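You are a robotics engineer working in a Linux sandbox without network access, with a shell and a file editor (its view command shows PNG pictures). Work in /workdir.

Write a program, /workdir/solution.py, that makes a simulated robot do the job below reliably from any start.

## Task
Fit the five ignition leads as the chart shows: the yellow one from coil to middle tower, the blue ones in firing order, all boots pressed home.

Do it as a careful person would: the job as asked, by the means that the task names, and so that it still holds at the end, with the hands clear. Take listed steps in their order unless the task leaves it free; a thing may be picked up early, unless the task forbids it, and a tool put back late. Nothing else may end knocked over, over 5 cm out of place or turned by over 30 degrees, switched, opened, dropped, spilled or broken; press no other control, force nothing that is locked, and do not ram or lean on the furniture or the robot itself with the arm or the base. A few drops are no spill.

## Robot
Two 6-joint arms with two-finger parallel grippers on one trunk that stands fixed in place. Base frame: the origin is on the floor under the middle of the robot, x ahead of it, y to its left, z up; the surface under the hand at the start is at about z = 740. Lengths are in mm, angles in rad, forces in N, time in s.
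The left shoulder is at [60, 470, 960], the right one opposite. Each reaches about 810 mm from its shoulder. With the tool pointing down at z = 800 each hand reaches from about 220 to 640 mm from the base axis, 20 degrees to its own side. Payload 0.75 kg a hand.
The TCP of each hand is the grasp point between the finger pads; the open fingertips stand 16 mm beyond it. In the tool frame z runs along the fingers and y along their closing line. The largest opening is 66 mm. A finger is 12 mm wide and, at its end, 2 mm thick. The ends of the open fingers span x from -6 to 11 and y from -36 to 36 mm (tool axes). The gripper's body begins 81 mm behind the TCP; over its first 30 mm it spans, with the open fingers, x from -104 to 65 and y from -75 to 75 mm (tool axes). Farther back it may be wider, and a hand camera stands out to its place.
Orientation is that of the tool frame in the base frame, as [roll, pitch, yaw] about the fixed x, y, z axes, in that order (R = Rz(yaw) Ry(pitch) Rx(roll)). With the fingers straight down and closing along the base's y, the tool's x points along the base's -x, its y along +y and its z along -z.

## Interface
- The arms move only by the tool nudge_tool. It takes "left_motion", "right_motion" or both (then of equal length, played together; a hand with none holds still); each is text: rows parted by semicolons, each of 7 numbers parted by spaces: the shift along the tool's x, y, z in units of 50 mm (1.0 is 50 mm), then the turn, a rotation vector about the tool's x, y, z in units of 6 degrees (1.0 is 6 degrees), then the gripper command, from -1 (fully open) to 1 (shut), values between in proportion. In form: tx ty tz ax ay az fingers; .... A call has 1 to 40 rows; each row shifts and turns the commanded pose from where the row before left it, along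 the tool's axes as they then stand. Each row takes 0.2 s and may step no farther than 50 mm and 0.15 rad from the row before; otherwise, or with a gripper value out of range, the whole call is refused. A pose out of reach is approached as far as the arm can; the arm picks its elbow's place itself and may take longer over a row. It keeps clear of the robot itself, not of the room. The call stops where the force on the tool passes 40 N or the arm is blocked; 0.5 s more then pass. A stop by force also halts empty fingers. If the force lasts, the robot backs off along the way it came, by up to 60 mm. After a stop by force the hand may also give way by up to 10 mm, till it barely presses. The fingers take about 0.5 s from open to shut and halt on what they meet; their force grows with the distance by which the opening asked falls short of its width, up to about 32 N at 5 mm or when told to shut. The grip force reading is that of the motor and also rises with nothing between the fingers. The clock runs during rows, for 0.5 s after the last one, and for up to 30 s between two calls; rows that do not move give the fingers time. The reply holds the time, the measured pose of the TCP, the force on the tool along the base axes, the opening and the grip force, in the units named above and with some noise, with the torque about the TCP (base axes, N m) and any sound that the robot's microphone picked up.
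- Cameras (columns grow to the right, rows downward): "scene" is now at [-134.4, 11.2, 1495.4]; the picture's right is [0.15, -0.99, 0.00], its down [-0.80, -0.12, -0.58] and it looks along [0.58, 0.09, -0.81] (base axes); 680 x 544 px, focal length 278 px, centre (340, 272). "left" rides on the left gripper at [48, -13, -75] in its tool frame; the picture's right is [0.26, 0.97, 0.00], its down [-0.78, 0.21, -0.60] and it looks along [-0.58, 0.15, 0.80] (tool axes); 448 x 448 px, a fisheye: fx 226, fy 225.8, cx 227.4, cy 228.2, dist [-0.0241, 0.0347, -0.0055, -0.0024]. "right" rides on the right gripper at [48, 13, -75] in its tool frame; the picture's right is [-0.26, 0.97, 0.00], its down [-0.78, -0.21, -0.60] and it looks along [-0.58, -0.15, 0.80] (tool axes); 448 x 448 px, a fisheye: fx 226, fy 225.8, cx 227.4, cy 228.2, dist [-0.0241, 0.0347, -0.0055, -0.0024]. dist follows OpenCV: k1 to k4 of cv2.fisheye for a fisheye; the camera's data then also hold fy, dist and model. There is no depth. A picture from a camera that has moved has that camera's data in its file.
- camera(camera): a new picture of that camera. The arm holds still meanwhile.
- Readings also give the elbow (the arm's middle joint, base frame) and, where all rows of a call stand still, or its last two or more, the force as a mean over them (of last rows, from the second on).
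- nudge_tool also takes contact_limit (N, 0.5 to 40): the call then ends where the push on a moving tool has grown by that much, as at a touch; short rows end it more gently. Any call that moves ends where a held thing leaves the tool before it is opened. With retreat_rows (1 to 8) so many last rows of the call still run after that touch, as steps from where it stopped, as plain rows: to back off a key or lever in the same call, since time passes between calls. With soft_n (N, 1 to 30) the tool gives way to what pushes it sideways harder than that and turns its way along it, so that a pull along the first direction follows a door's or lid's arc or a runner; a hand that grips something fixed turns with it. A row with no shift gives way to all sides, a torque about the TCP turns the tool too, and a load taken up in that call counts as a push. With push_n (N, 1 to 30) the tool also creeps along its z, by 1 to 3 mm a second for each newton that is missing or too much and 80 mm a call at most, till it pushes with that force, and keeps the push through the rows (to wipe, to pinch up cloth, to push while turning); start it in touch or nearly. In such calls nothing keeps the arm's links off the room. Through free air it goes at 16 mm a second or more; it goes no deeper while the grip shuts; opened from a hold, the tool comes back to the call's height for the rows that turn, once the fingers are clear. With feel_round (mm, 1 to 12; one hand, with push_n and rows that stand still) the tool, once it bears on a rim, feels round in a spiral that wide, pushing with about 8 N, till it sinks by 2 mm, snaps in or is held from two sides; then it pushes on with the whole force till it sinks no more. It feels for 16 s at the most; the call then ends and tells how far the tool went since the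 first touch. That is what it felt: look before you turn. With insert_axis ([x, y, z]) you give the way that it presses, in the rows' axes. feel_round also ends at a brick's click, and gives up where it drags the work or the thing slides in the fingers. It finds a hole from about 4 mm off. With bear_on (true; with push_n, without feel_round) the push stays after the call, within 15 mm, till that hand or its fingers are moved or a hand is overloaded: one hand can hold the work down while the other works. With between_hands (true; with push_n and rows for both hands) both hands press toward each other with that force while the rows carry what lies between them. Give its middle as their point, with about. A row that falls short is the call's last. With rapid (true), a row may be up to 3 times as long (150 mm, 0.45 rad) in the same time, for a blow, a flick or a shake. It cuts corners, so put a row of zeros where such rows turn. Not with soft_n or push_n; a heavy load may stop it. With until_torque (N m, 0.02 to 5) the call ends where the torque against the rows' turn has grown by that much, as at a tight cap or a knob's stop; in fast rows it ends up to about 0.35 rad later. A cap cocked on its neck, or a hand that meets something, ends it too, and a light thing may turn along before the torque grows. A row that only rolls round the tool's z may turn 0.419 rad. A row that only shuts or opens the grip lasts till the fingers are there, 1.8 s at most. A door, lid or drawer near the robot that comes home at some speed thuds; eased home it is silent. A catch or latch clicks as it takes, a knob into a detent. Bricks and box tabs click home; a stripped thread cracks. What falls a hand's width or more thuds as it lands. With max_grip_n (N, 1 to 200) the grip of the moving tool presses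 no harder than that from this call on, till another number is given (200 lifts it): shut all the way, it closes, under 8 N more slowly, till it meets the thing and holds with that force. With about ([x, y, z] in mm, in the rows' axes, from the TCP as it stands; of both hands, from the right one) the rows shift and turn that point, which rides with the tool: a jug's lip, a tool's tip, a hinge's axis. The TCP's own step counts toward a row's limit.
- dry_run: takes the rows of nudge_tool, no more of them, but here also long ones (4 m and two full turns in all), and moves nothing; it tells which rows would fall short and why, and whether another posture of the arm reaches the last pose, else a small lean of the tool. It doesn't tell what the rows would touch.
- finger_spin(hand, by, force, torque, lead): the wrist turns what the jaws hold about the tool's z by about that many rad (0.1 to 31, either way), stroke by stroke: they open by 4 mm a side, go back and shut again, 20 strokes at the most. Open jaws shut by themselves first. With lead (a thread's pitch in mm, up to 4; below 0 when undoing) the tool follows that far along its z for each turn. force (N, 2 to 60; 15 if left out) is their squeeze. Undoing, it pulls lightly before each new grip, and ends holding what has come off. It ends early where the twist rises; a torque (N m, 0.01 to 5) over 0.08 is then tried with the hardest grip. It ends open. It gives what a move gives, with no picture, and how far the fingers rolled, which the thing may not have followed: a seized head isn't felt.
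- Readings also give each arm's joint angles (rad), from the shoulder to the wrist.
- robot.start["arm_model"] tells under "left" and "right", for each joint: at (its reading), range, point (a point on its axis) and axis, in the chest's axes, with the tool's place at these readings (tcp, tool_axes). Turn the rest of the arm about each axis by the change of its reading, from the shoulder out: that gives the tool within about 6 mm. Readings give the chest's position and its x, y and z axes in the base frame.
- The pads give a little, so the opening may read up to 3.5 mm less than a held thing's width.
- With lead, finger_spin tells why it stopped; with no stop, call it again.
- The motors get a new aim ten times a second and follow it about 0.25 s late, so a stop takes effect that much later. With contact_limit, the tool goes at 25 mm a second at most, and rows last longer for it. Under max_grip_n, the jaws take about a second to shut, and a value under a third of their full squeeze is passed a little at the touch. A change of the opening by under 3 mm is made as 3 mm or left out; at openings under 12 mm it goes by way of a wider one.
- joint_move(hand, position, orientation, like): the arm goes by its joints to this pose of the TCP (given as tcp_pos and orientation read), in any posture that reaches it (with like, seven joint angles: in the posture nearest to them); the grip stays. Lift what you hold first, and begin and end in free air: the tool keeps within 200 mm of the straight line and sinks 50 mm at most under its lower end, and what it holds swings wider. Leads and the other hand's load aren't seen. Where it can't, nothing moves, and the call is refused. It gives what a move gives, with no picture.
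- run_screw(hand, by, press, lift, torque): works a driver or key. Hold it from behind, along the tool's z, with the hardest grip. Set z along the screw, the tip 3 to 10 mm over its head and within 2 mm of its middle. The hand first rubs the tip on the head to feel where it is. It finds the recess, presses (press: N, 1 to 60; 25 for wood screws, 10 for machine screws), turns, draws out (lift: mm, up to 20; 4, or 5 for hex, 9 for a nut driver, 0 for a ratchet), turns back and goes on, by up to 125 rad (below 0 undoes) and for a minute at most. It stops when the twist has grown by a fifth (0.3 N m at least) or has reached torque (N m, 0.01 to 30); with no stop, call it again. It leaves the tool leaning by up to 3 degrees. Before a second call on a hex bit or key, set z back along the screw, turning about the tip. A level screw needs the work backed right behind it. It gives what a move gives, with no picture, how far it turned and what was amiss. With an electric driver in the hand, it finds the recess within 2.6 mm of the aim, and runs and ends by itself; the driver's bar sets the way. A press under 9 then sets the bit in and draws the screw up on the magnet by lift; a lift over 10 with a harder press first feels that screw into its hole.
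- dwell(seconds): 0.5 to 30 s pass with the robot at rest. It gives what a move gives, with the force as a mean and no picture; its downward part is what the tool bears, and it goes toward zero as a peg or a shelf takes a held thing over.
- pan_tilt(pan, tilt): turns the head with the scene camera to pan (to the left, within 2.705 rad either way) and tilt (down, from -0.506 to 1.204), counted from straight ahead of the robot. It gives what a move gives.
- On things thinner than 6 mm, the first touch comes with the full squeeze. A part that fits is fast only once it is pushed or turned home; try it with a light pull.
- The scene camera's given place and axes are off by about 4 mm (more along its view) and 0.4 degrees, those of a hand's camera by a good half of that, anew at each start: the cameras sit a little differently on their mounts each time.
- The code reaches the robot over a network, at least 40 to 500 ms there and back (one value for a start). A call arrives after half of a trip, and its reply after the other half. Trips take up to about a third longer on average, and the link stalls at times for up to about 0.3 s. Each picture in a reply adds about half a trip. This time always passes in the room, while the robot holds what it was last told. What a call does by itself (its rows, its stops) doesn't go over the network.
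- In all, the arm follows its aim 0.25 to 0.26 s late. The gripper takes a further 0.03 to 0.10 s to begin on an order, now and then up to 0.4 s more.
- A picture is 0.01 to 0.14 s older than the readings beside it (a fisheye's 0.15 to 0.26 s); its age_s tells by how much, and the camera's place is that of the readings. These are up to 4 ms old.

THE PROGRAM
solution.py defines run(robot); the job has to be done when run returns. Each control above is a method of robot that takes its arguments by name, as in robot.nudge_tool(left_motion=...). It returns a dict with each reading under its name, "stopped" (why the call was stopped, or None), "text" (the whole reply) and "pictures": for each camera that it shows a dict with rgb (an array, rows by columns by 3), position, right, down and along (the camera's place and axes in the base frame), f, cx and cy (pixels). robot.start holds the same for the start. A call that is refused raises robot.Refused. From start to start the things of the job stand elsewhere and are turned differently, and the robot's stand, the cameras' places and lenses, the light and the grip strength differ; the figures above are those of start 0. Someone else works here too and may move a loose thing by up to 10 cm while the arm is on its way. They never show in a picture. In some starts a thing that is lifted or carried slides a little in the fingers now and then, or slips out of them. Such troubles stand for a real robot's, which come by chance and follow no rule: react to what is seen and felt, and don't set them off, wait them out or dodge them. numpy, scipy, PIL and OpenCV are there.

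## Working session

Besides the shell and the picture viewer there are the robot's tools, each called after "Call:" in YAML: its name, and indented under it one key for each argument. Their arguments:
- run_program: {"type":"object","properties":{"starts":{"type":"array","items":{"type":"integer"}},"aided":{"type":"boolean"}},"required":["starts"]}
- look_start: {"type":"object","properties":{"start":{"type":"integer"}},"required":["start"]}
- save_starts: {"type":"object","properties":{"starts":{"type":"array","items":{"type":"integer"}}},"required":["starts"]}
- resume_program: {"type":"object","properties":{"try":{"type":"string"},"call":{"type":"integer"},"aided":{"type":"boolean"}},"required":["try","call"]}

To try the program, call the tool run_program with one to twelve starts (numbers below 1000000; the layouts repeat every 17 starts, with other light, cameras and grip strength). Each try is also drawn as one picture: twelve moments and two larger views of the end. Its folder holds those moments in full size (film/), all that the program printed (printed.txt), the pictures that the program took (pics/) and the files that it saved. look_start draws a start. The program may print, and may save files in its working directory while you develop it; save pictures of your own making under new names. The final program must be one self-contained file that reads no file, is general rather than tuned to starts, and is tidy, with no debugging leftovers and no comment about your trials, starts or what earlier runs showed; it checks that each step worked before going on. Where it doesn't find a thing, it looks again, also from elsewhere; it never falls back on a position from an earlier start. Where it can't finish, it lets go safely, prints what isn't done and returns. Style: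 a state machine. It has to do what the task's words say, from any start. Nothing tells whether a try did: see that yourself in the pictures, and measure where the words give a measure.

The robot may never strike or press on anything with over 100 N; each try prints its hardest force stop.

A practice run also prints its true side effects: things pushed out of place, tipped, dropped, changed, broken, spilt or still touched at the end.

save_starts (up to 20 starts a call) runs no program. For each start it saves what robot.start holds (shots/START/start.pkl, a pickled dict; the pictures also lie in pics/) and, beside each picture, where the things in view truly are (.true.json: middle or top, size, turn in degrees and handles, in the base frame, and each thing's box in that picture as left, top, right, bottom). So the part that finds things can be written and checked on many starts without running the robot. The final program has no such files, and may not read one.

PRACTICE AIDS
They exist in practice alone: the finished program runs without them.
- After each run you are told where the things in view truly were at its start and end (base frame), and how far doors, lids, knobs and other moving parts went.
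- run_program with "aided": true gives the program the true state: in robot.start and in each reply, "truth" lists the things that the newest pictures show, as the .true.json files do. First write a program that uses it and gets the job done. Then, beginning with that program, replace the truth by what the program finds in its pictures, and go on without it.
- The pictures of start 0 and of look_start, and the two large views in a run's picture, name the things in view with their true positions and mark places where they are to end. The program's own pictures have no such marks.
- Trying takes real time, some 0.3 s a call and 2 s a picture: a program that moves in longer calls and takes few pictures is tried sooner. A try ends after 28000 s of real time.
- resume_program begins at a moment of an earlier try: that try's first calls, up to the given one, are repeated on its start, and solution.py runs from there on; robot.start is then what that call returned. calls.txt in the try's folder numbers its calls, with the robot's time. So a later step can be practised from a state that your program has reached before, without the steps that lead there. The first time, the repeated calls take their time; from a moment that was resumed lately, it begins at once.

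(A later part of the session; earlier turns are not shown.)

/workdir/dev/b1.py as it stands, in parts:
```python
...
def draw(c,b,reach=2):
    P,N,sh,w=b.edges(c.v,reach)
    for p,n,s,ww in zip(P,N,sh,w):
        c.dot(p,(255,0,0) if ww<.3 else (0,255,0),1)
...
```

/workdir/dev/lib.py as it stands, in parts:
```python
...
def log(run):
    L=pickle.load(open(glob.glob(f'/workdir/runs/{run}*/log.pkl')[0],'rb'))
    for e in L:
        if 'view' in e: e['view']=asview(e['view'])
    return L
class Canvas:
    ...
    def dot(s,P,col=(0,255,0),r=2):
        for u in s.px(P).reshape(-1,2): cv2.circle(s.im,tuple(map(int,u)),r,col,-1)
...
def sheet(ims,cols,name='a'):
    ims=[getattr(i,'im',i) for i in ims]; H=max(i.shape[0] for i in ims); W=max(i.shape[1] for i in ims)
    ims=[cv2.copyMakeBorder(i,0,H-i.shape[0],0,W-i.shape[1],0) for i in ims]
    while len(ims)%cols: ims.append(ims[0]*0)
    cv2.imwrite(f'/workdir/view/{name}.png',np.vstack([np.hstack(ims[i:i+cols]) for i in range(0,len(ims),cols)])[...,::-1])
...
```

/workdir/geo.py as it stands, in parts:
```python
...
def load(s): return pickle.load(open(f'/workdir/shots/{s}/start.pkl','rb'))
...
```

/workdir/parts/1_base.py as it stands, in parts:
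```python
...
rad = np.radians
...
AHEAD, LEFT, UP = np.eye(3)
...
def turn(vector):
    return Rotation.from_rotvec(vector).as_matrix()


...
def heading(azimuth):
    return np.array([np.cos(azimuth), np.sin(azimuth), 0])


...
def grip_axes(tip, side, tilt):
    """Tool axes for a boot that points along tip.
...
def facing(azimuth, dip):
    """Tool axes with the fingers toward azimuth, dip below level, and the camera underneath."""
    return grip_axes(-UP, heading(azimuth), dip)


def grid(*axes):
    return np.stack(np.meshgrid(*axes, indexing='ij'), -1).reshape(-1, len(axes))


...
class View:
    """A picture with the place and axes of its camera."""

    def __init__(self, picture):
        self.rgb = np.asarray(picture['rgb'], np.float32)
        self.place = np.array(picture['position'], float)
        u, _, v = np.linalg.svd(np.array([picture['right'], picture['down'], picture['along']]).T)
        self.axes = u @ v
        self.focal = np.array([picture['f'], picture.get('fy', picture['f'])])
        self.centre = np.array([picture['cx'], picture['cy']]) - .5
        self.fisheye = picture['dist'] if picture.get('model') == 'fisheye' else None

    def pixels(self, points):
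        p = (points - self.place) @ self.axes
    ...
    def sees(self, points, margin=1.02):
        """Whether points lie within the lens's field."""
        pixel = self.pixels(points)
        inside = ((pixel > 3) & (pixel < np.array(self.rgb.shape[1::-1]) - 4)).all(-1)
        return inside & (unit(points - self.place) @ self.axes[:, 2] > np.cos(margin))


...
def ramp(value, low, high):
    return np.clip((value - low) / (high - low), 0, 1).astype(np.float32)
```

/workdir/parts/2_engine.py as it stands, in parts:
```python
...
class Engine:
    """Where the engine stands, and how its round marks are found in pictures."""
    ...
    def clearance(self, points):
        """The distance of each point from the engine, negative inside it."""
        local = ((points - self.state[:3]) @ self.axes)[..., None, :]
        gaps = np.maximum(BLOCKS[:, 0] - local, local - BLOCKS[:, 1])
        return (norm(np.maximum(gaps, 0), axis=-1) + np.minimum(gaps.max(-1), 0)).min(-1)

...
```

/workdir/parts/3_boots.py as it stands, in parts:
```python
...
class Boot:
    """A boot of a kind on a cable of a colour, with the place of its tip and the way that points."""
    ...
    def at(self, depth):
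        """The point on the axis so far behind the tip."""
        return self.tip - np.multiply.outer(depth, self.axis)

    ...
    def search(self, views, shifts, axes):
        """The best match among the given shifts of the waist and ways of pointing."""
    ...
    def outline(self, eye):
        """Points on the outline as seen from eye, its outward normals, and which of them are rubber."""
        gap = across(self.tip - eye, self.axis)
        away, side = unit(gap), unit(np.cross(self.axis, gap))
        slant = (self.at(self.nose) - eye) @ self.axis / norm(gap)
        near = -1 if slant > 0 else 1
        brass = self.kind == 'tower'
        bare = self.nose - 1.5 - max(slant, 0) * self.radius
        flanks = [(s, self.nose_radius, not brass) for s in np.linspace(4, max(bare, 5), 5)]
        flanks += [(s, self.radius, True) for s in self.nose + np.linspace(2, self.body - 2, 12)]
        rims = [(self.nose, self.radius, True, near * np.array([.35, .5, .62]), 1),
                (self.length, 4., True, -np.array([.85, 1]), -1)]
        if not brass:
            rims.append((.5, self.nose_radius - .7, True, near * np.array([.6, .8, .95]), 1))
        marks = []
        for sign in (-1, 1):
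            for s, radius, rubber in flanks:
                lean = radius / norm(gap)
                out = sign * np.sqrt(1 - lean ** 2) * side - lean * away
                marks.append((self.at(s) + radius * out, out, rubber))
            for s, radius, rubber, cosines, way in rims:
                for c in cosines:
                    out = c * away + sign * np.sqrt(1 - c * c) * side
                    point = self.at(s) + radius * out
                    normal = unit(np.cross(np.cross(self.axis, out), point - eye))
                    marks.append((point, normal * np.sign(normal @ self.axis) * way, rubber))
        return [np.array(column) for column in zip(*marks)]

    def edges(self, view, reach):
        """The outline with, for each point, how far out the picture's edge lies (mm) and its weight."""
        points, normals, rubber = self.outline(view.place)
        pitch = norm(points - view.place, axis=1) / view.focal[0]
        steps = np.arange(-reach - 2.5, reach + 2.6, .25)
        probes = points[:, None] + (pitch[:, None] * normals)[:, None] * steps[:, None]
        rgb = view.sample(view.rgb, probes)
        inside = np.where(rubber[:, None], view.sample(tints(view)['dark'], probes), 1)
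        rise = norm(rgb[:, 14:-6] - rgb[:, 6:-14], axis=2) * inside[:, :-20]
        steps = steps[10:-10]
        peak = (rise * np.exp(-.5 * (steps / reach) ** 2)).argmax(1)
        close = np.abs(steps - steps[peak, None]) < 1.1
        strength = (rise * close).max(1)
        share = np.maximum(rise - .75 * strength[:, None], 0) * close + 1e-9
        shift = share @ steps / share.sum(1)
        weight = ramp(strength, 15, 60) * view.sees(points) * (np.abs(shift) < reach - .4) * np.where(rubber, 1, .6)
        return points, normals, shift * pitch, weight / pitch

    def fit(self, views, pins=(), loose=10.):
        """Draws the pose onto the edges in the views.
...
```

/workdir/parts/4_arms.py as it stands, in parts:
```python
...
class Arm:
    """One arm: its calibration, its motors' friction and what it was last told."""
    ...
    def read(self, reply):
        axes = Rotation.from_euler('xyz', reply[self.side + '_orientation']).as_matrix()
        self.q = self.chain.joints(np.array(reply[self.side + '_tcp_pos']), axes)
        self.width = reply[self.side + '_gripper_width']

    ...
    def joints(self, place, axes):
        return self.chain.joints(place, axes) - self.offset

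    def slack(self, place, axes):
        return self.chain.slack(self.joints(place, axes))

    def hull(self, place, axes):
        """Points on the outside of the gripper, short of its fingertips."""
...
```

Call:
run_program:
  starts: [0]
  aided: true

```text
start 0: the program ran to its end; ended at 154 s after 75 calls; force stops 0; side effects: ig lead1 a is still touched; ig lead1 b is still touched; picture: runs/015_start0/film.png
truly, at the start (base frame, mm): blue plug lead middle [287.0, -14.0, 744.0]; plug boot middle [293.0, 267.0, 749.0], turned 179.0 degrees; tower boot middle [282.0, -288.0, 748.0], turned 179.0 degrees; blue plug lead middle [318.0, 146.0, 744.0]; plug boot middle [335.0, 387.0, 749.0], turned 176.0 degrees; tower boot middle [301.0, -87.0, 748.0], turned 176.0 degrees; blue plug lead middle [407.0, -122.0, 744.0]; plug boot middle [356.0, 113.0, 749.0], turned -174.0 degrees; tower boot middle [468.0, -348.0, 748.0], turned -166.0 degrees; blue plug lead middle [377.0, 132.0, 748.0]; plug boot middle [380.0, 327.0, 749.0], turned -178.0 degrees; tower boot middle [345.0, -53.0, 749.0], turned -7.0 degrees; yellow coil lead middle [357.0, -244.0, 745.0]; tower boot middle [365.0, -100.0, 748.0], turned 178.0 degrees; tower boot middle [343.0, -387.0, 748.0], turned 173.0 degrees
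truly, at the end (base frame, mm): blue plug lead middle [540.0, 60.0, 993.0]; plug boot middle [526.0, 224.0, 866.0], turned -122.0 degrees; tower boot middle [550.0, -108.0, 875.0], turned 13.0 degrees; blue plug lead middle [319.0, 146.0, 744.0]; plug boot middle [335.0, 387.0, 749.0], turned 176.0 degrees; tower boot middle [301.0, -87.0, 748.0], turned 176.0 degrees; blue plug lead middle [407.0, -122.0, 744.0]; plug boot middle [356.0, 113.0, 749.0], turned -174.0 degrees; tower boot middle [468.0, -348.0, 748.0], turned -166.0 degrees; blue plug lead middle [378.0, 132.0, 748.0]; plug boot middle [380.0, 327.0, 749.0], turned -178.0 degrees; tower boot middle [346.0, -53.0, 748.0], turned -8.0 degrees; yellow coil lead middle [357.0, -244.0, 745.0]; tower boot middle [365.0, -100.0, 748.0], turned 178.0 degrees; tower boot middle [343.0, -387.0, 748.0], turned 173.0 degrees; wiring chart middle [793.0, -97.0, 873.0], turned -96.0 degrees
left ['12/0.2', '10/0.5', '6/0.3', '3/1.1', '7/0.1'] [ 528.03 -125.87   -0.19] 0.45 [ 0.01  0.01  0.22 -1.05 -0.45 -0.57] [-0.02  0.48  0.21]
right ['11/0.6', '10/0.8', '5/0.7', '4/0.2', '6/0.5'] [ 526.45 -127.17   -0.37] 0.29 [ 0.1  -0.03  0.05  0.85 -1.    1.8 ] [-0.05  1.33 -1.92]
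lying [ 284.58 -281.08  747.45] 0.82 0.0
lying [ 284.74 -281.42  747.04] 0.88 0.0
4 [-0.07  0.25  4.09] [-6.5, -5.9, 5.6]
2 [ 0.03 -0.05  2.39] [-5.8, -5.6, 6.3]
0 [-0.18 -0.26  1.38] [-6.8, -7.2, 8.9]
-2 [-0.17 -0.26  1.38] [-7.2, -8.7, 12.5]
width 14.7 [-7.6, -7.1, 15.0]
held [ 1.06 -0.09 10.04] [ 0.87 -0.    0.49]
hung 0.97 0.87 [4.95 3.16 3.07] [-0.06  0.02 -1.  ] 103.9 ([364.0, 2.0, 862.0], -143.0, 2)
hung 0.98 0.89 [4.87 3.64 3.25] [-0.07  0.03 -1.  ] 107.0 ([364.0, 2.0, 862.0], -143.0, 2)
hung 0.98 0.88 [5.04 3.6  3.17] [-0.07  0.03 -1.  ] 110.2 ([364.0, 2.0, 862.0], -143.0, 2)
hung 0.98 0.88 [5.06 3.6  3.27] [-0.08  0.03 -1.  ] 113.3 ([364.0, 2.0, 862.0], -143.0, 2)
hung 0.98 0.89 [5.23 3.59 3.24] [-0.08  0.03 -1.  ] 116.3 ([364.0, 2.0, 862.0], -143.0, 2)
near [3.83 3.08 4.05] [3.16 3.54 3.94] [-0.03  0.02 -1.  ] 0.8731384
width 17.8
[2.52 1.18 4.22] [0.86 0.01 0.51]
70 right [(np.float32(0.87), array([-0.16,  0.27,  0.  ]))]
70 left [(np.float32(0.93), array([ 0.21, -0.48,  0.  ]))]
40 right [(np.float32(0.88), array([0.03, 0.12, 0.  ]))]
40 left [(np.float32(0.93), array([ 0.28, -0.56,  0.  ]))]
15 right []
15 left [(np.float32(0.94), array([ 0.14, -0.51,  0.  ]))]
```

```bash
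cd /workdir/dev && cat > v3.py <<'E'
from b1 import *
L=[e for e in log(sys.argv[1]) if e['tag'] in ('scene','held','hung')]; ims=[]
for e in L:
    if e['tag']=='scene': c=Canvas(e['view'],1.05,None,(213,213))
    else:
        c=Canvas(e['view'],1,gain=1.4); b=Boot(e['kind'],e['colour'],e['tip'],e['axis']); c.dot(b.outline(c.v.place)[0],r=1)
    ims.append(c)
sheet([ims[i] for i in (0,1,2,7,8,9,10,11,12,13,14,15,16)][:],4)
E
python3 v3.py 015
```

```text
(no output)
```

View /workdir/view/a.png

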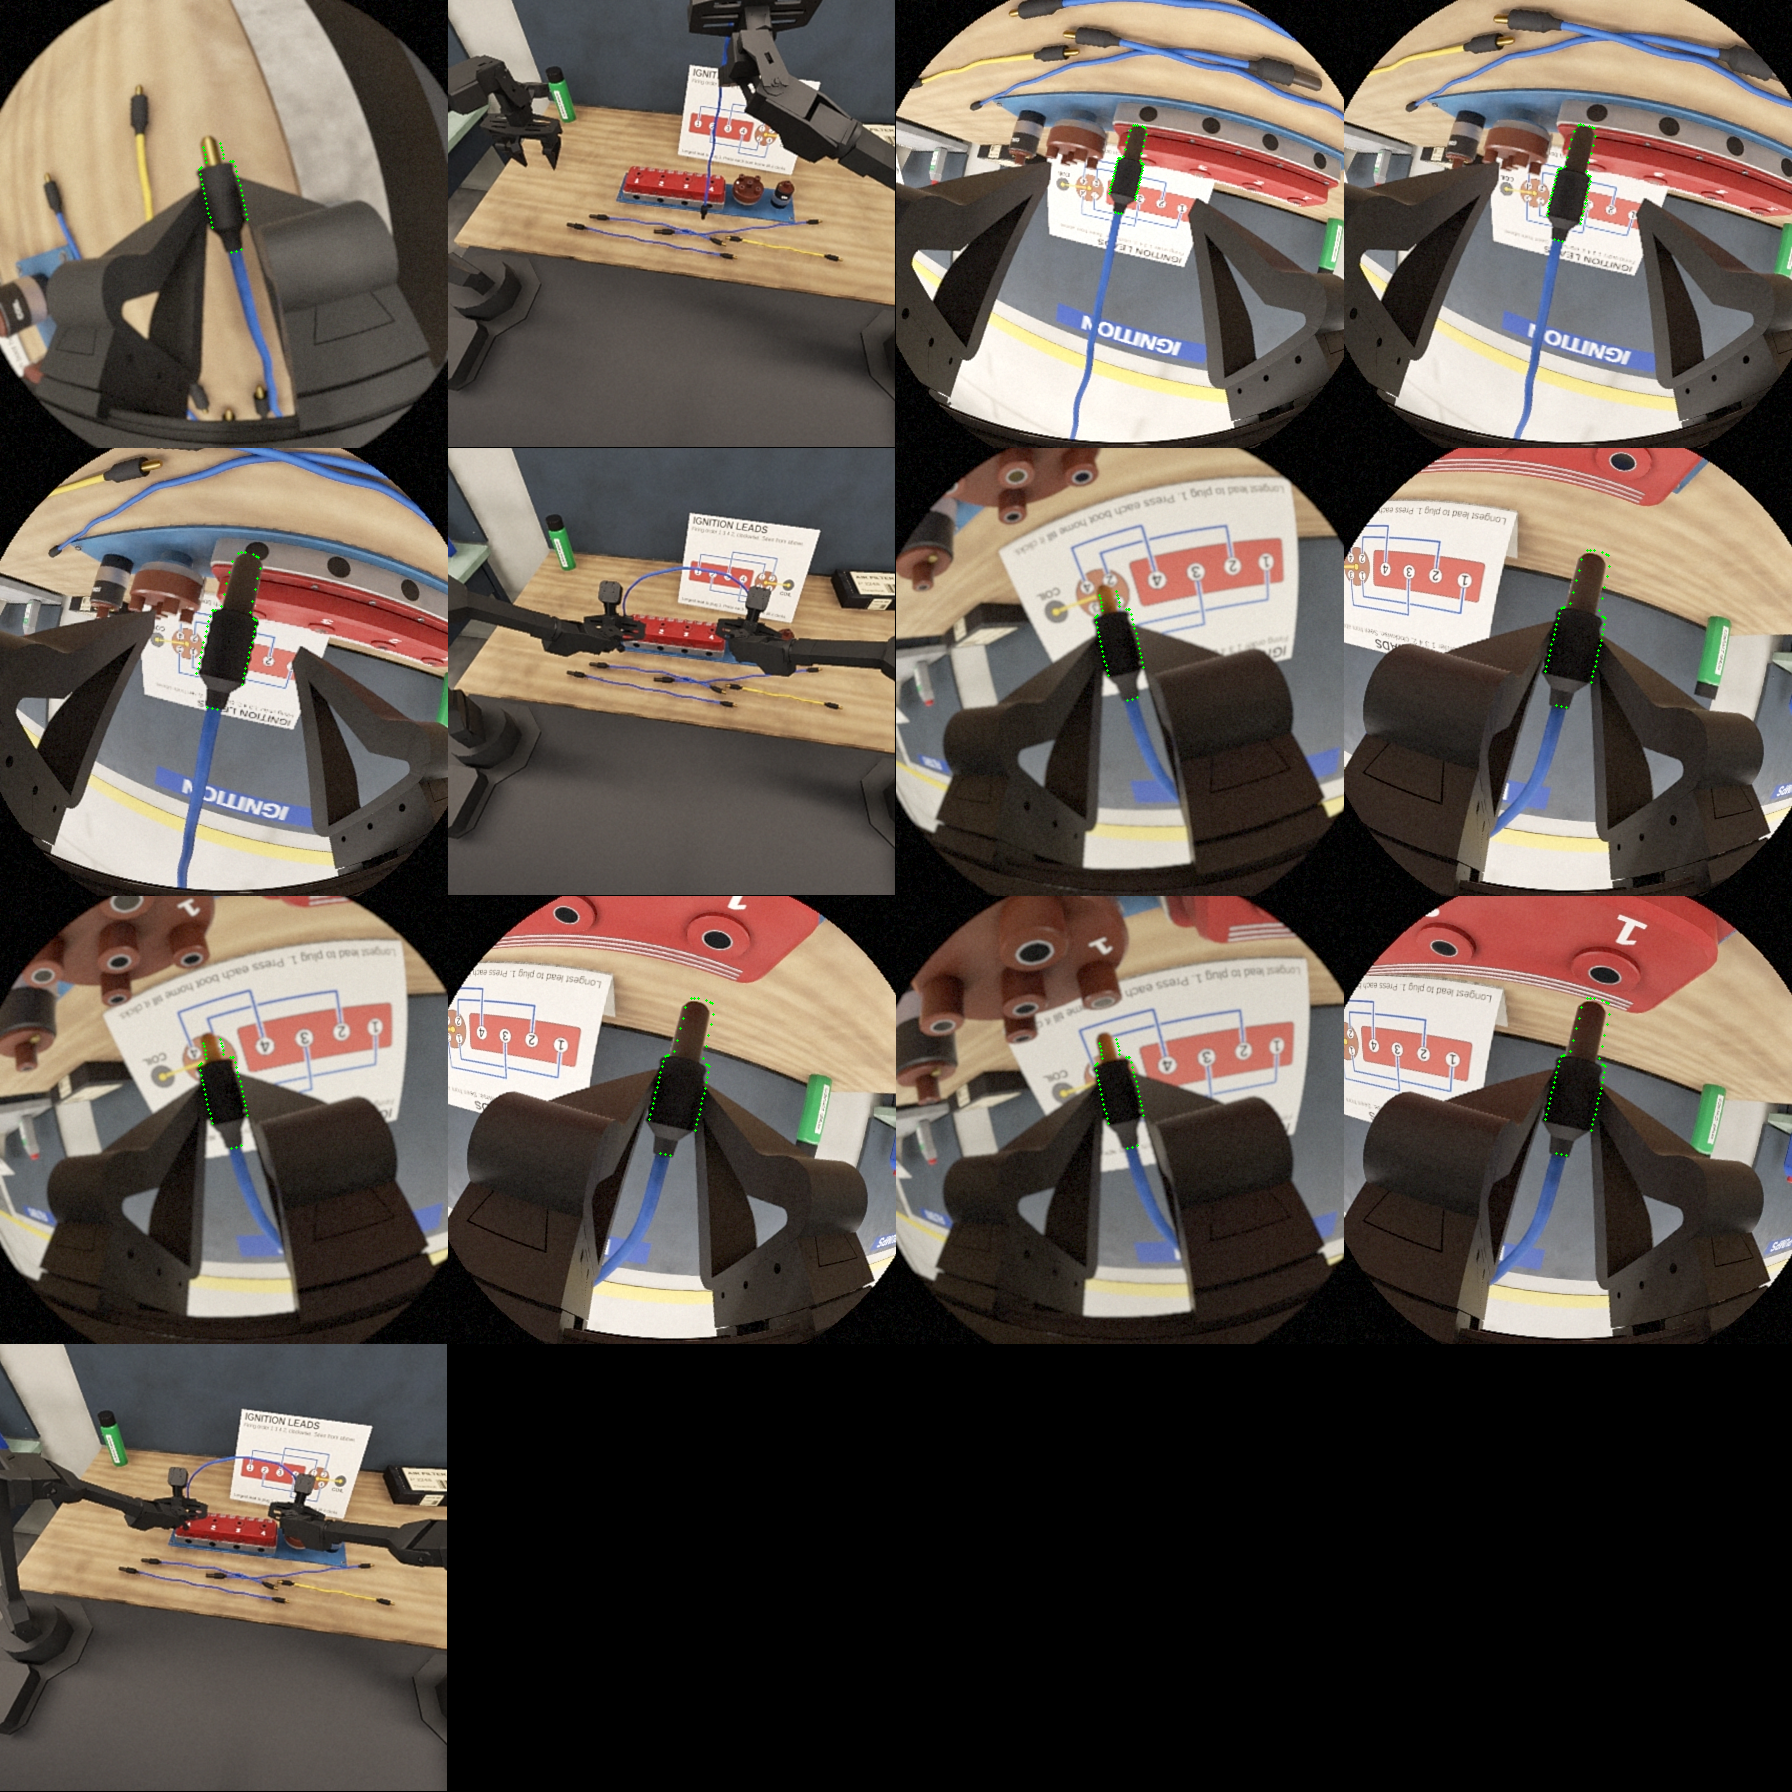

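```bash
cd /workdir && python3 - <<'E'
p='parts/3_boots.py'; s=open(p).read()
s=s.replace("""        rims = [(self.nose,""","""        flanks += [(self.length - s, 4 + .13 * s, True) for s in (1.5, 3, 4.5)]
        rims = [(self.nose,""")
s=s.replace("""        weight = ramp(strength, 15, 60) * view.sees(points) * (np.abs(shift) < reach - .4) * np.where(rubber, 1, .6)
""","""        weight = ramp(strength, 15, 60) * view.sees(points) * (np.abs(shift) < reach - .4) * np.where(rubber, 1, .6)
        if view.gripping:
            weight *= np.abs(points[:, 0] - 2) > 8.5
""")
open(p,'w').write(s)
p='parts/1_base.py'; s=open(p).read()
s=s.replace('''    """A picture with the place and axes of its camera."""

''','''    """A picture with the place and axes of its camera."""

    gripping = False    # whether these are in the frame of a tool whose fingers hold a boot

''')
open(p,'w').write(s)
E
cd dev && python3 b1.py | tail -8 | cut -c1-200; cat > b4.py <<'E'
from b1 import *
L=[e for e in log(sys.argv[1]) if e['tag']=='held']; ims=[]; rng=np.random.default_rng(0)
Y=np.array([0,1.,0])
for e in L:
    v=e['view']; v.gripping=True; b0=Boot(e['kind'],e['colour'],e['tip'],e['axis']); out=[]
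    for k in range(6):
        b=Boot(b0.kind,b0.colour,b0.tip+rng.normal(0,1.5,3)*[1,0,1],b0.axis); b.axis[1]=0; b.tip[1]=0
        g=np.arange(-8,8.1,1); b=b.search([v],grid(g,[0],[0]),[b.axis]); n=np.cross(Y,b.axis)
        b=b.fit([v],[(s,Y,0,1.) for s in (b.nose,b.length-10)],loose=3); out.append(np.r_[b.tip,np.degrees(np.arctan2(b.axis[2],b.axis[0])),b.likeness])
    print(b0.kind,b0.tip,np.degrees(np.arctan2(b0.axis[2],b0.axis[0])).round(1),'->',np.mean(out,0),np.std(out,0))
    c=Canvas(v,2.6,b.at(b.length/2),(45,92),1.6); draw(c,b); ims.append(c)
sheet(ims,7)
E
python3 b4.py 015
```

```text
plug [[ 0.03  0.07  0.05  0.05  0.18 -0.02 -0.12  0.13 -0.14  0.16 -0.14  0.02  0.02 -0.07  0.14 -0.14  0.03  0.12  0.1   0.07 -0.12 -0.13 -0.07  0.12  0.12 -0.06  0.22  0.46]
 [ 0.03  0.02  0.06  0.1   0.2   0.   -0.14  0.12 -0.17  0.1  -0.14  0.03  0.   -0.02  0.17 -0.13  0.05  0.09  0.09  0.11 -0.03 -0.05 -0.01  0.04  0.12 -0.01  0.23  0.38]]
[[0.1  0.12 0.09 0.1  0.15 0.13 0.14 0.13 0.14 0.14 0.11 0.14 0.08 0.11 0.13 0.1  0.16 0.24 0.29 0.14 0.11 0.14 0.14 0.15 0.12 0.56 0.54 0.51]
 [0.14 0.09 0.09 0.1  0.1  0.1  0.11 0.12 0.12 0.13 0.1  0.12 0.13 0.13 0.12 0.1  0.3  0.13 0.14 0.12 0.13 0.12 0.13 0.14 0.12 0.45 0.5  0.5 ]]
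tower [[-0.07 -0.09 -0.01 -0.1  -0.07  0.02 -0.09  0.1  -0.17  0.12 -0.15  0.09  0.02 -0.05  0.13 -0.15  0.06  0.01  0.02 -0.01 -0.1  -0.09 -0.06 -0.09 -0.18]
 [-0.01  0.02 -0.05  0.09  0.17 -0.01 -0.19  0.13 -0.2   0.12 -0.15  0.05 -0.01 -0.1   0.12 -0.17  0.09  0.07  0.06  0.04 -0.11 -0.14 -0.12 -0.13 -0.18]]
[[0.12 0.1  0.14 0.1  0.13 0.27 0.31 0.28 0.33 0.29 0.31 0.3  0.3  0.32 0.25 0.11 0.14 0.12 0.1  0.12 0.15 0.13 0.12 0.11 0.11]
 [0.18 0.41 0.39 0.32 0.24 0.12 0.16 0.14 0.12 0.14 0.09 0.13 0.1  0.13 0.11 0.11 0.11 0.1  0.1  0.09 0.16 0.14 0.14 0.12 0.11]]
tower [26.32 -0.11 24.28] 29.4 -> [27.01 -1.52 25.41 31.51  0.78] [1.28 0.06 0.74 2.67 0.02]
tower [26.32 -0.11 24.28] 29.4 -> [25.36 -1.63 25.17 29.6   0.75] [0.09 0.04 0.17 0.26 0.  ]
plug [39.46  1.71 26.23] 30.8 -> [37.14  0.53 28.51 34.82  0.71] [0.   0.   0.02 0.02 0.  ]
tower [26.32 -0.11 24.28] 29.4 -> [25.7  -1.64 24.67 28.87  0.76] [0.2  0.05 0.37 0.54 0.  ]
plug [39.46  1.71 26.23] 30.8 -> [37.12  0.46 28.51 34.91  0.73] [0.   0.01 0.03 0.04 0.  ]
tower [26.32 -0.11 24.28] 29.4 -> [25.52 -1.61 25.04 29.3   0.73] [0.16 0.06 0.28 0.32 0.  ]
plug [39.46  1.71 26.23] 30.8 -> [37.08  0.39 28.51 35.15  0.73] [0.   0.   0.03 0.03 0.  ]
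```

View /workdir/view/a.png

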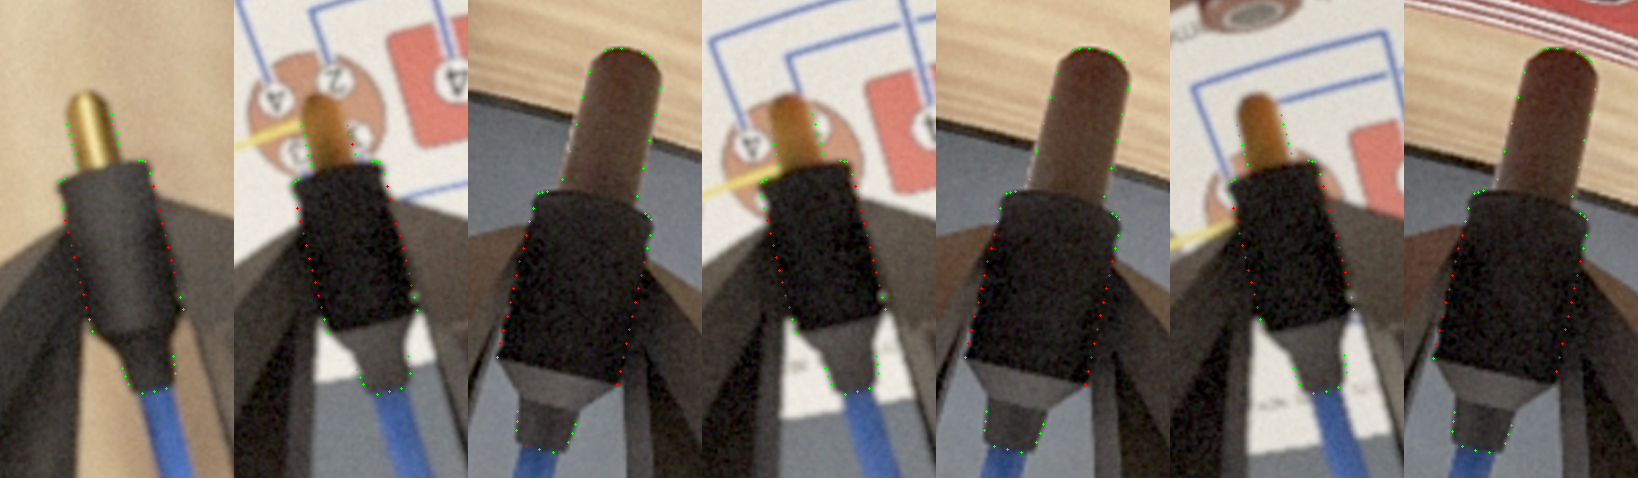

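```bash
cd /workdir/dev && cat > p2.py <<'E'
from lib import *
from scipy.spatial import cKDTree
st=pickle.load(open('/workdir/shots/0/start.pkl','rb'))
L,R=Arm('left',st),Arm('right',st)
def box(x,y,z,n=12): return grid(*[np.linspace(a,b,int(abs(b-a)/n)+2) for a,b in (x,y,z)])
def dense(a,w=17):
    P=[box((-25,25),(-75,75),(-81,-111)),box((53,77),(-13*a.sign-12,-13*a.sign+12),(-68,-92)),box((-108,-65),(-23,23),(-92,-116)),box((-65,0),(-15,15),(-100,-125)),box((-30,30),(-30,30),(-111,-215),20)]
    for z,x,y in ((16,6,2),(0,7,7),(-18,9,13),(-35,10,18),(-50,14,22),(-65,18,25)): P.append(grid([-x,x],[-w/2-y,-w/2,w/2,w/2+y],[z]))
    return np.concatenate(P)
def gap(pa,pb,wl=17,wr=17):
    return cKDTree(pa[0]+dense(L,wl)@pa[1].T).query(pb[0]+dense(R,wr)@pb[1].T)[0].min()
def J(a,p,ax): q=a.joints(np.array(p,float),ax); return '%s %.2f'%(np.degrees(q).round().astype(int),a.chain.slack(q))
if __name__=='__main__':
  spot=np.array([365,-50,895.]); res=[]
  for azr in (0,15,30):
   for up in (45,32,15,0):
    for roll in (-30,0,30,60):
      AR=grip_axes(UP,heading(rad(azr)),rad(up)); AR=turn(heading(rad(azr))*rad(-roll))@AR
      ax=AR@[np.cos(rad(32)),0,np.sin(rad(32))]; pr=spot+(240-22-30)*UP+ax*53-AR@[1,0,10]
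      qr=R.joints(pr,AR)
      if R.chain.slack(qr)<.25 or qr[3]>0: continue
      for azl in (-45,-35,-20):
        for dip in (0,10,20,33):
          AL=facing(rad(azl),rad(dip)); pl=spot-AL@[2,0,3]; ql=L.joints(pl,AL)
          if L.chain.slack(ql)<.25 or ql[3]>0: continue
          res.append((min(gap((pl-k*heading(rad(azl)),AL),(pr,AR),40) for k in (0,35,70)),azr,up,roll,azl,dip,J(R,pr,AR),J(L,pl,AL)))
  res.sort(reverse=True)
  for r in res[:8]: print(r)
  for dip in (0,10,20,33): print([r for r in res if r[3]==0 and r[5]==dip][0])
E
python3 p2.py
```

```text
(np.float64(56.974100148089825), 30, 0, 30, -35, 0, '[  69    8  107 -118   45  -83] 0.58', '[  71   43  100 -138   61  156] 0.32')
(np.float64(56.95416073409177), 30, 0, 30, -20, 0, '[  69    8  107 -118   45  -83] 0.58', '[  76   48   90 -117   68  143] 0.39')
(np.float64(56.95416073409177), 15, 0, 30, -35, 0, '[  73   15   97 -103   60  -94] 0.85', '[  71   43  100 -138   61  156] 0.32')
(np.float64(56.663607346789135), 30, 0, 0, -35, 0, '[  66    6  109 -120   43  -52] 0.54', '[  71   43  100 -138   61  156] 0.32')
(np.float64(53.64186099142108), 30, 15, 0, -35, 0, '[  66    9  115 -139   60  -35] 0.63', '[  71   43  100 -138   61  156] 0.32')
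(np.float64(51.79374129133067), 30, 32, 0, -35, 0, '[  65   17  116 -150   82  -25] 0.43', '[  71   43  100 -138   61  156] 0.32')
(np.float64(47.02234666767926), 0, 0, 30, -35, 0, '[  74   23   84  -95   75 -102] 0.82', '[  71   43  100 -138   61  156] 0.32')
(np.float64(47.02234666767924), 15, 0, 30, -20, 0, '[  73   15   97 -103   60  -94] 0.85', '[  76   48   90 -117   68  143] 0.39')
(np.float64(56.663607346789135), 30, 0, 0, -35, 0, '[  66    6  109 -120   43  -52] 0.54', '[  71   43  100 -138   61  156] 0.32')
(np.float64(40.93496477562247), 30, 0, 0, -35, 10, '[  66    6  109 -120   43  -52] 0.54', '[  71   38  101 -130   49  149] 0.45')
(np.float64(43.690675394472464), 30, 0, 0, -45, 20, '[  66    6  109 -120   43  -52] 0.54', '[  66   33  103 -139   31  151] 0.34')
(np.float64(34.3377492362702), 30, 0, 0, -35, 33, '[  66    6  109 -120   43  -52] 0.54', '[ 69  32  93 -86  28 105] 0.28')
```

```bash
cd /workdir/dev && cat > p3.py <<'E'
from p2 import *
def P(p,az,dip,g=(2,0,5)): A=facing(rad(az),rad(dip)); return np.array(p,float)-A@g,A
for o in ((533,-27),(527,-128),(568,-234),(516,-235)):
    E=Engine(*o,0); print(o)
    for w in ((-75,140,915),):
      for azl in (-45,-35,-25):
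        for dip in (0,10):
          l=P(E.at(w),azl,dip,(2,0,0))
          print('  wait',w,azl,dip,J(L,*l),'room %.0f'%E.clearance(L.hull(*l)).min(),[round(min(gap(l,P(E.at(h)+k*UP,azr,33)) for k in (16,60))) for h in ((0,0,836),(-25,-25,836)) for azr in (-10,10)])
    for w in ((-110,95,915),):
      for azl,dip in ((-35,0),(-35,10)):
          l=P(E.at(w),azl,dip,(2,0,0))
          print('  hand',w,azl,dip,J(L,*l),[(azr,round(gap(l,P(E.at(w)-45*UP,azr,33),7,36)),J(R,*P(E.at(w)-45*UP,azr,33))) for azr in (65,80,95)])
E
python3 p3.py
```

```text
(533, -27)
  wait (-75, 140, 915) -45 0 [  40   31  123  174   64 -178] -0.05 room 82 [32, 57, 61, 86]
  wait (-75, 140, 915) -45 10 [  40   25  123  174   48 -177] -0.03 room 95 [32, 57, 60, 85]
  wait (-75, 140, 915) -35 0 [  46   31  123 -168   64  175] 0.01 room 91 [34, 58, 63, 88]
  wait (-75, 140, 915) -35 10 [  46   25  123 -166   49  172] 0.05 room 104 [33, 58, 62, 87]
  wait (-75, 140, 915) -25 0 [  51   32  120 -151   65  167] 0.14 room 96 [35, 60, 63, 84]
  wait (-75, 140, 915) -25 10 [  51   26  120 -146   51  162] 0.23 room 110 [35, 60, 62, 81]
  hand (-110, 95, 915) -35 0 [  55   32  120 -157   64  170] 0.09 [(65, 13, '[  53   39   86   98   10 -104] -0.02'), (80, 18, '[ 48  42  80  80  27 -97] 0.27'), (95, 18, '[ 44  47  70  70  44 -96] 0.40')]
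  hand (-110, 95, 915) -35 10 [  55   27  120 -153   49  165] 0.17 [(65, 15, '[  53   39   86   98   10 -104] -0.02'), (80, 18, '[ 48  42  80  80  27 -97] 0.27'), (95, 18, '[ 44  47  70  70  44 -96] 0.40')]
(527, -128)
  wait (-75, 140, 915) -45 0 [  52   38  107 -172   55  175] -0.01 room 82 [32, 57, 61, 86]
  wait (-75, 140, 915) -45 10 [  52   33  107 -170   40  173] 0.03 room 95 [32, 57, 60, 85]
  wait (-75, 140, 915) -35 0 [  56   38  105 -154   56  165] 0.18 room 91 [34, 58, 63, 88]
  wait (-75, 140, 915) -35 10 [  56   34  105 -148   42  159] 0.28 room 104 [33, 58, 62, 87]
  wait (-75, 140, 915) -25 0 [  61   40  100 -137   59  155] 0.35 room 96 [35, 60, 63, 84]
  wait (-75, 140, 915) -25 10 [  60   36  100 -129   47  147] 0.49 room 110 [35, 60, 62, 81]
  hand (-110, 95, 915) -35 0 [  64   41   99 -145   56  158] 0.29 [(65, 13, '[  45   28  108  122   20 -135] 0.15'), (80, 18, '[  39   31  102   94   33 -119] 0.38'), (95, 18, '[  36   35   93   77   48 -114] 0.60')]
  hand (-110, 95, 915) -35 10 [  63   37   99 -137   43  151] 0.42 [(65, 15, '[  45   28  108  122   20 -135] 0.15'), (80, 18, '[  39   31  102   94   33 -119] 0.38'), (95, 18, '[  36   35   93   77   48 -114] 0.60')]
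(568, -234)
  wait (-75, 140, 915) -45 0 [  55   52   75 -163   38  166] 0.15 room 82 [32, 57, 61, 86]
  wait (-75, 140, 915) -45 10 [  55   49   74 -155   25  159] 0.23 room 95 [32, 57, 60, 85]
  wait (-75, 140, 915) -35 0 [  59   54   71 -142   41  150] 0.28 room 91 [34, 58, 63, 88]
  wait (-75, 140, 915) -35 10 [  59   50   70 -128   30  136] 0.33 room 104 [33, 58, 62, 87]
  wait (-75, 140, 915) -25 0 [  62   57   64 -124   47  135] 0.22 room 96 [35, 60, 63, 84]
  wait (-75, 140, 915) -25 10 [  62   54   63 -109   39  121] 0.28 room 110 [35, 60, 62, 81]
  hand (-110, 95, 915) -35 0 [  65   58   61 -131   41  139] 0.20 [(65, 13, '[  28   24  116  107   32 -132] 0.35'), (80, 18, '[  24   28  108   86   44 -124] 0.57'), (95, 18, '[  21   33   97   72   58 -120] 0.64')]
  hand (-110, 95, 915) -35 10 [  64   55   61 -114   32  124] 0.26 [(65, 15, '[  28   24  116  107   32 -132] 0.35'), (80, 18, '[  24   28  108   86   44 -124] 0.57'), (95, 18, '[  21   33   97   72   58 -120] 0.64')]
(516, -235)
  wait (-75, 140, 915) -45 0 [  60   48   84 -157   44  163] 0.20 room 82 [32, 57, 61, 86]
  wait (-75, 140, 915) -45 10 [  60   44   83 -149   31  156] 0.34 room 95 [32, 57, 60, 85]
  wait (-75, 140, 915) -35 0 [  64   50   79 -139   48  149] 0.35 room 91 [34, 58, 63, 88]
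  wait (-75, 140, 915) -35 10 [  64   46   79 -126   36  138] 0.41 room 104 [33, 58, 62, 87]
  wait (-75, 140, 915) -25 0 [  67   53   72 -122   53  137] 0.29 room 96 [35, 60, 63, 84]
  wait (-75, 140, 915) -25 10 [  67   50   72 -109   45  125] 0.35 room 110 [35, 60, 62, 81]
  hand (-110, 95, 915) -35 0 [  70   55   69 -129   47  140] 0.27 [(65, 13, '[  33   18  126  120   31 -143] 0.34'), (80, 18, '[  27   22  119   94   42 -132] 0.54'), (95, 18, '[  24   27  110   77   54 -127] 0.75')]
  hand (-110, 95, 915) -35 10 [  70   51   69 -115   38  127] 0.33 [(65, 15, '[  33   18  126  120   31 -143] 0.34'), (80, 18, '[  27   22  119   94   42 -132] 0.54'), (95, 18, '[  24   27  110   77   54 -127] 0.75')]
```

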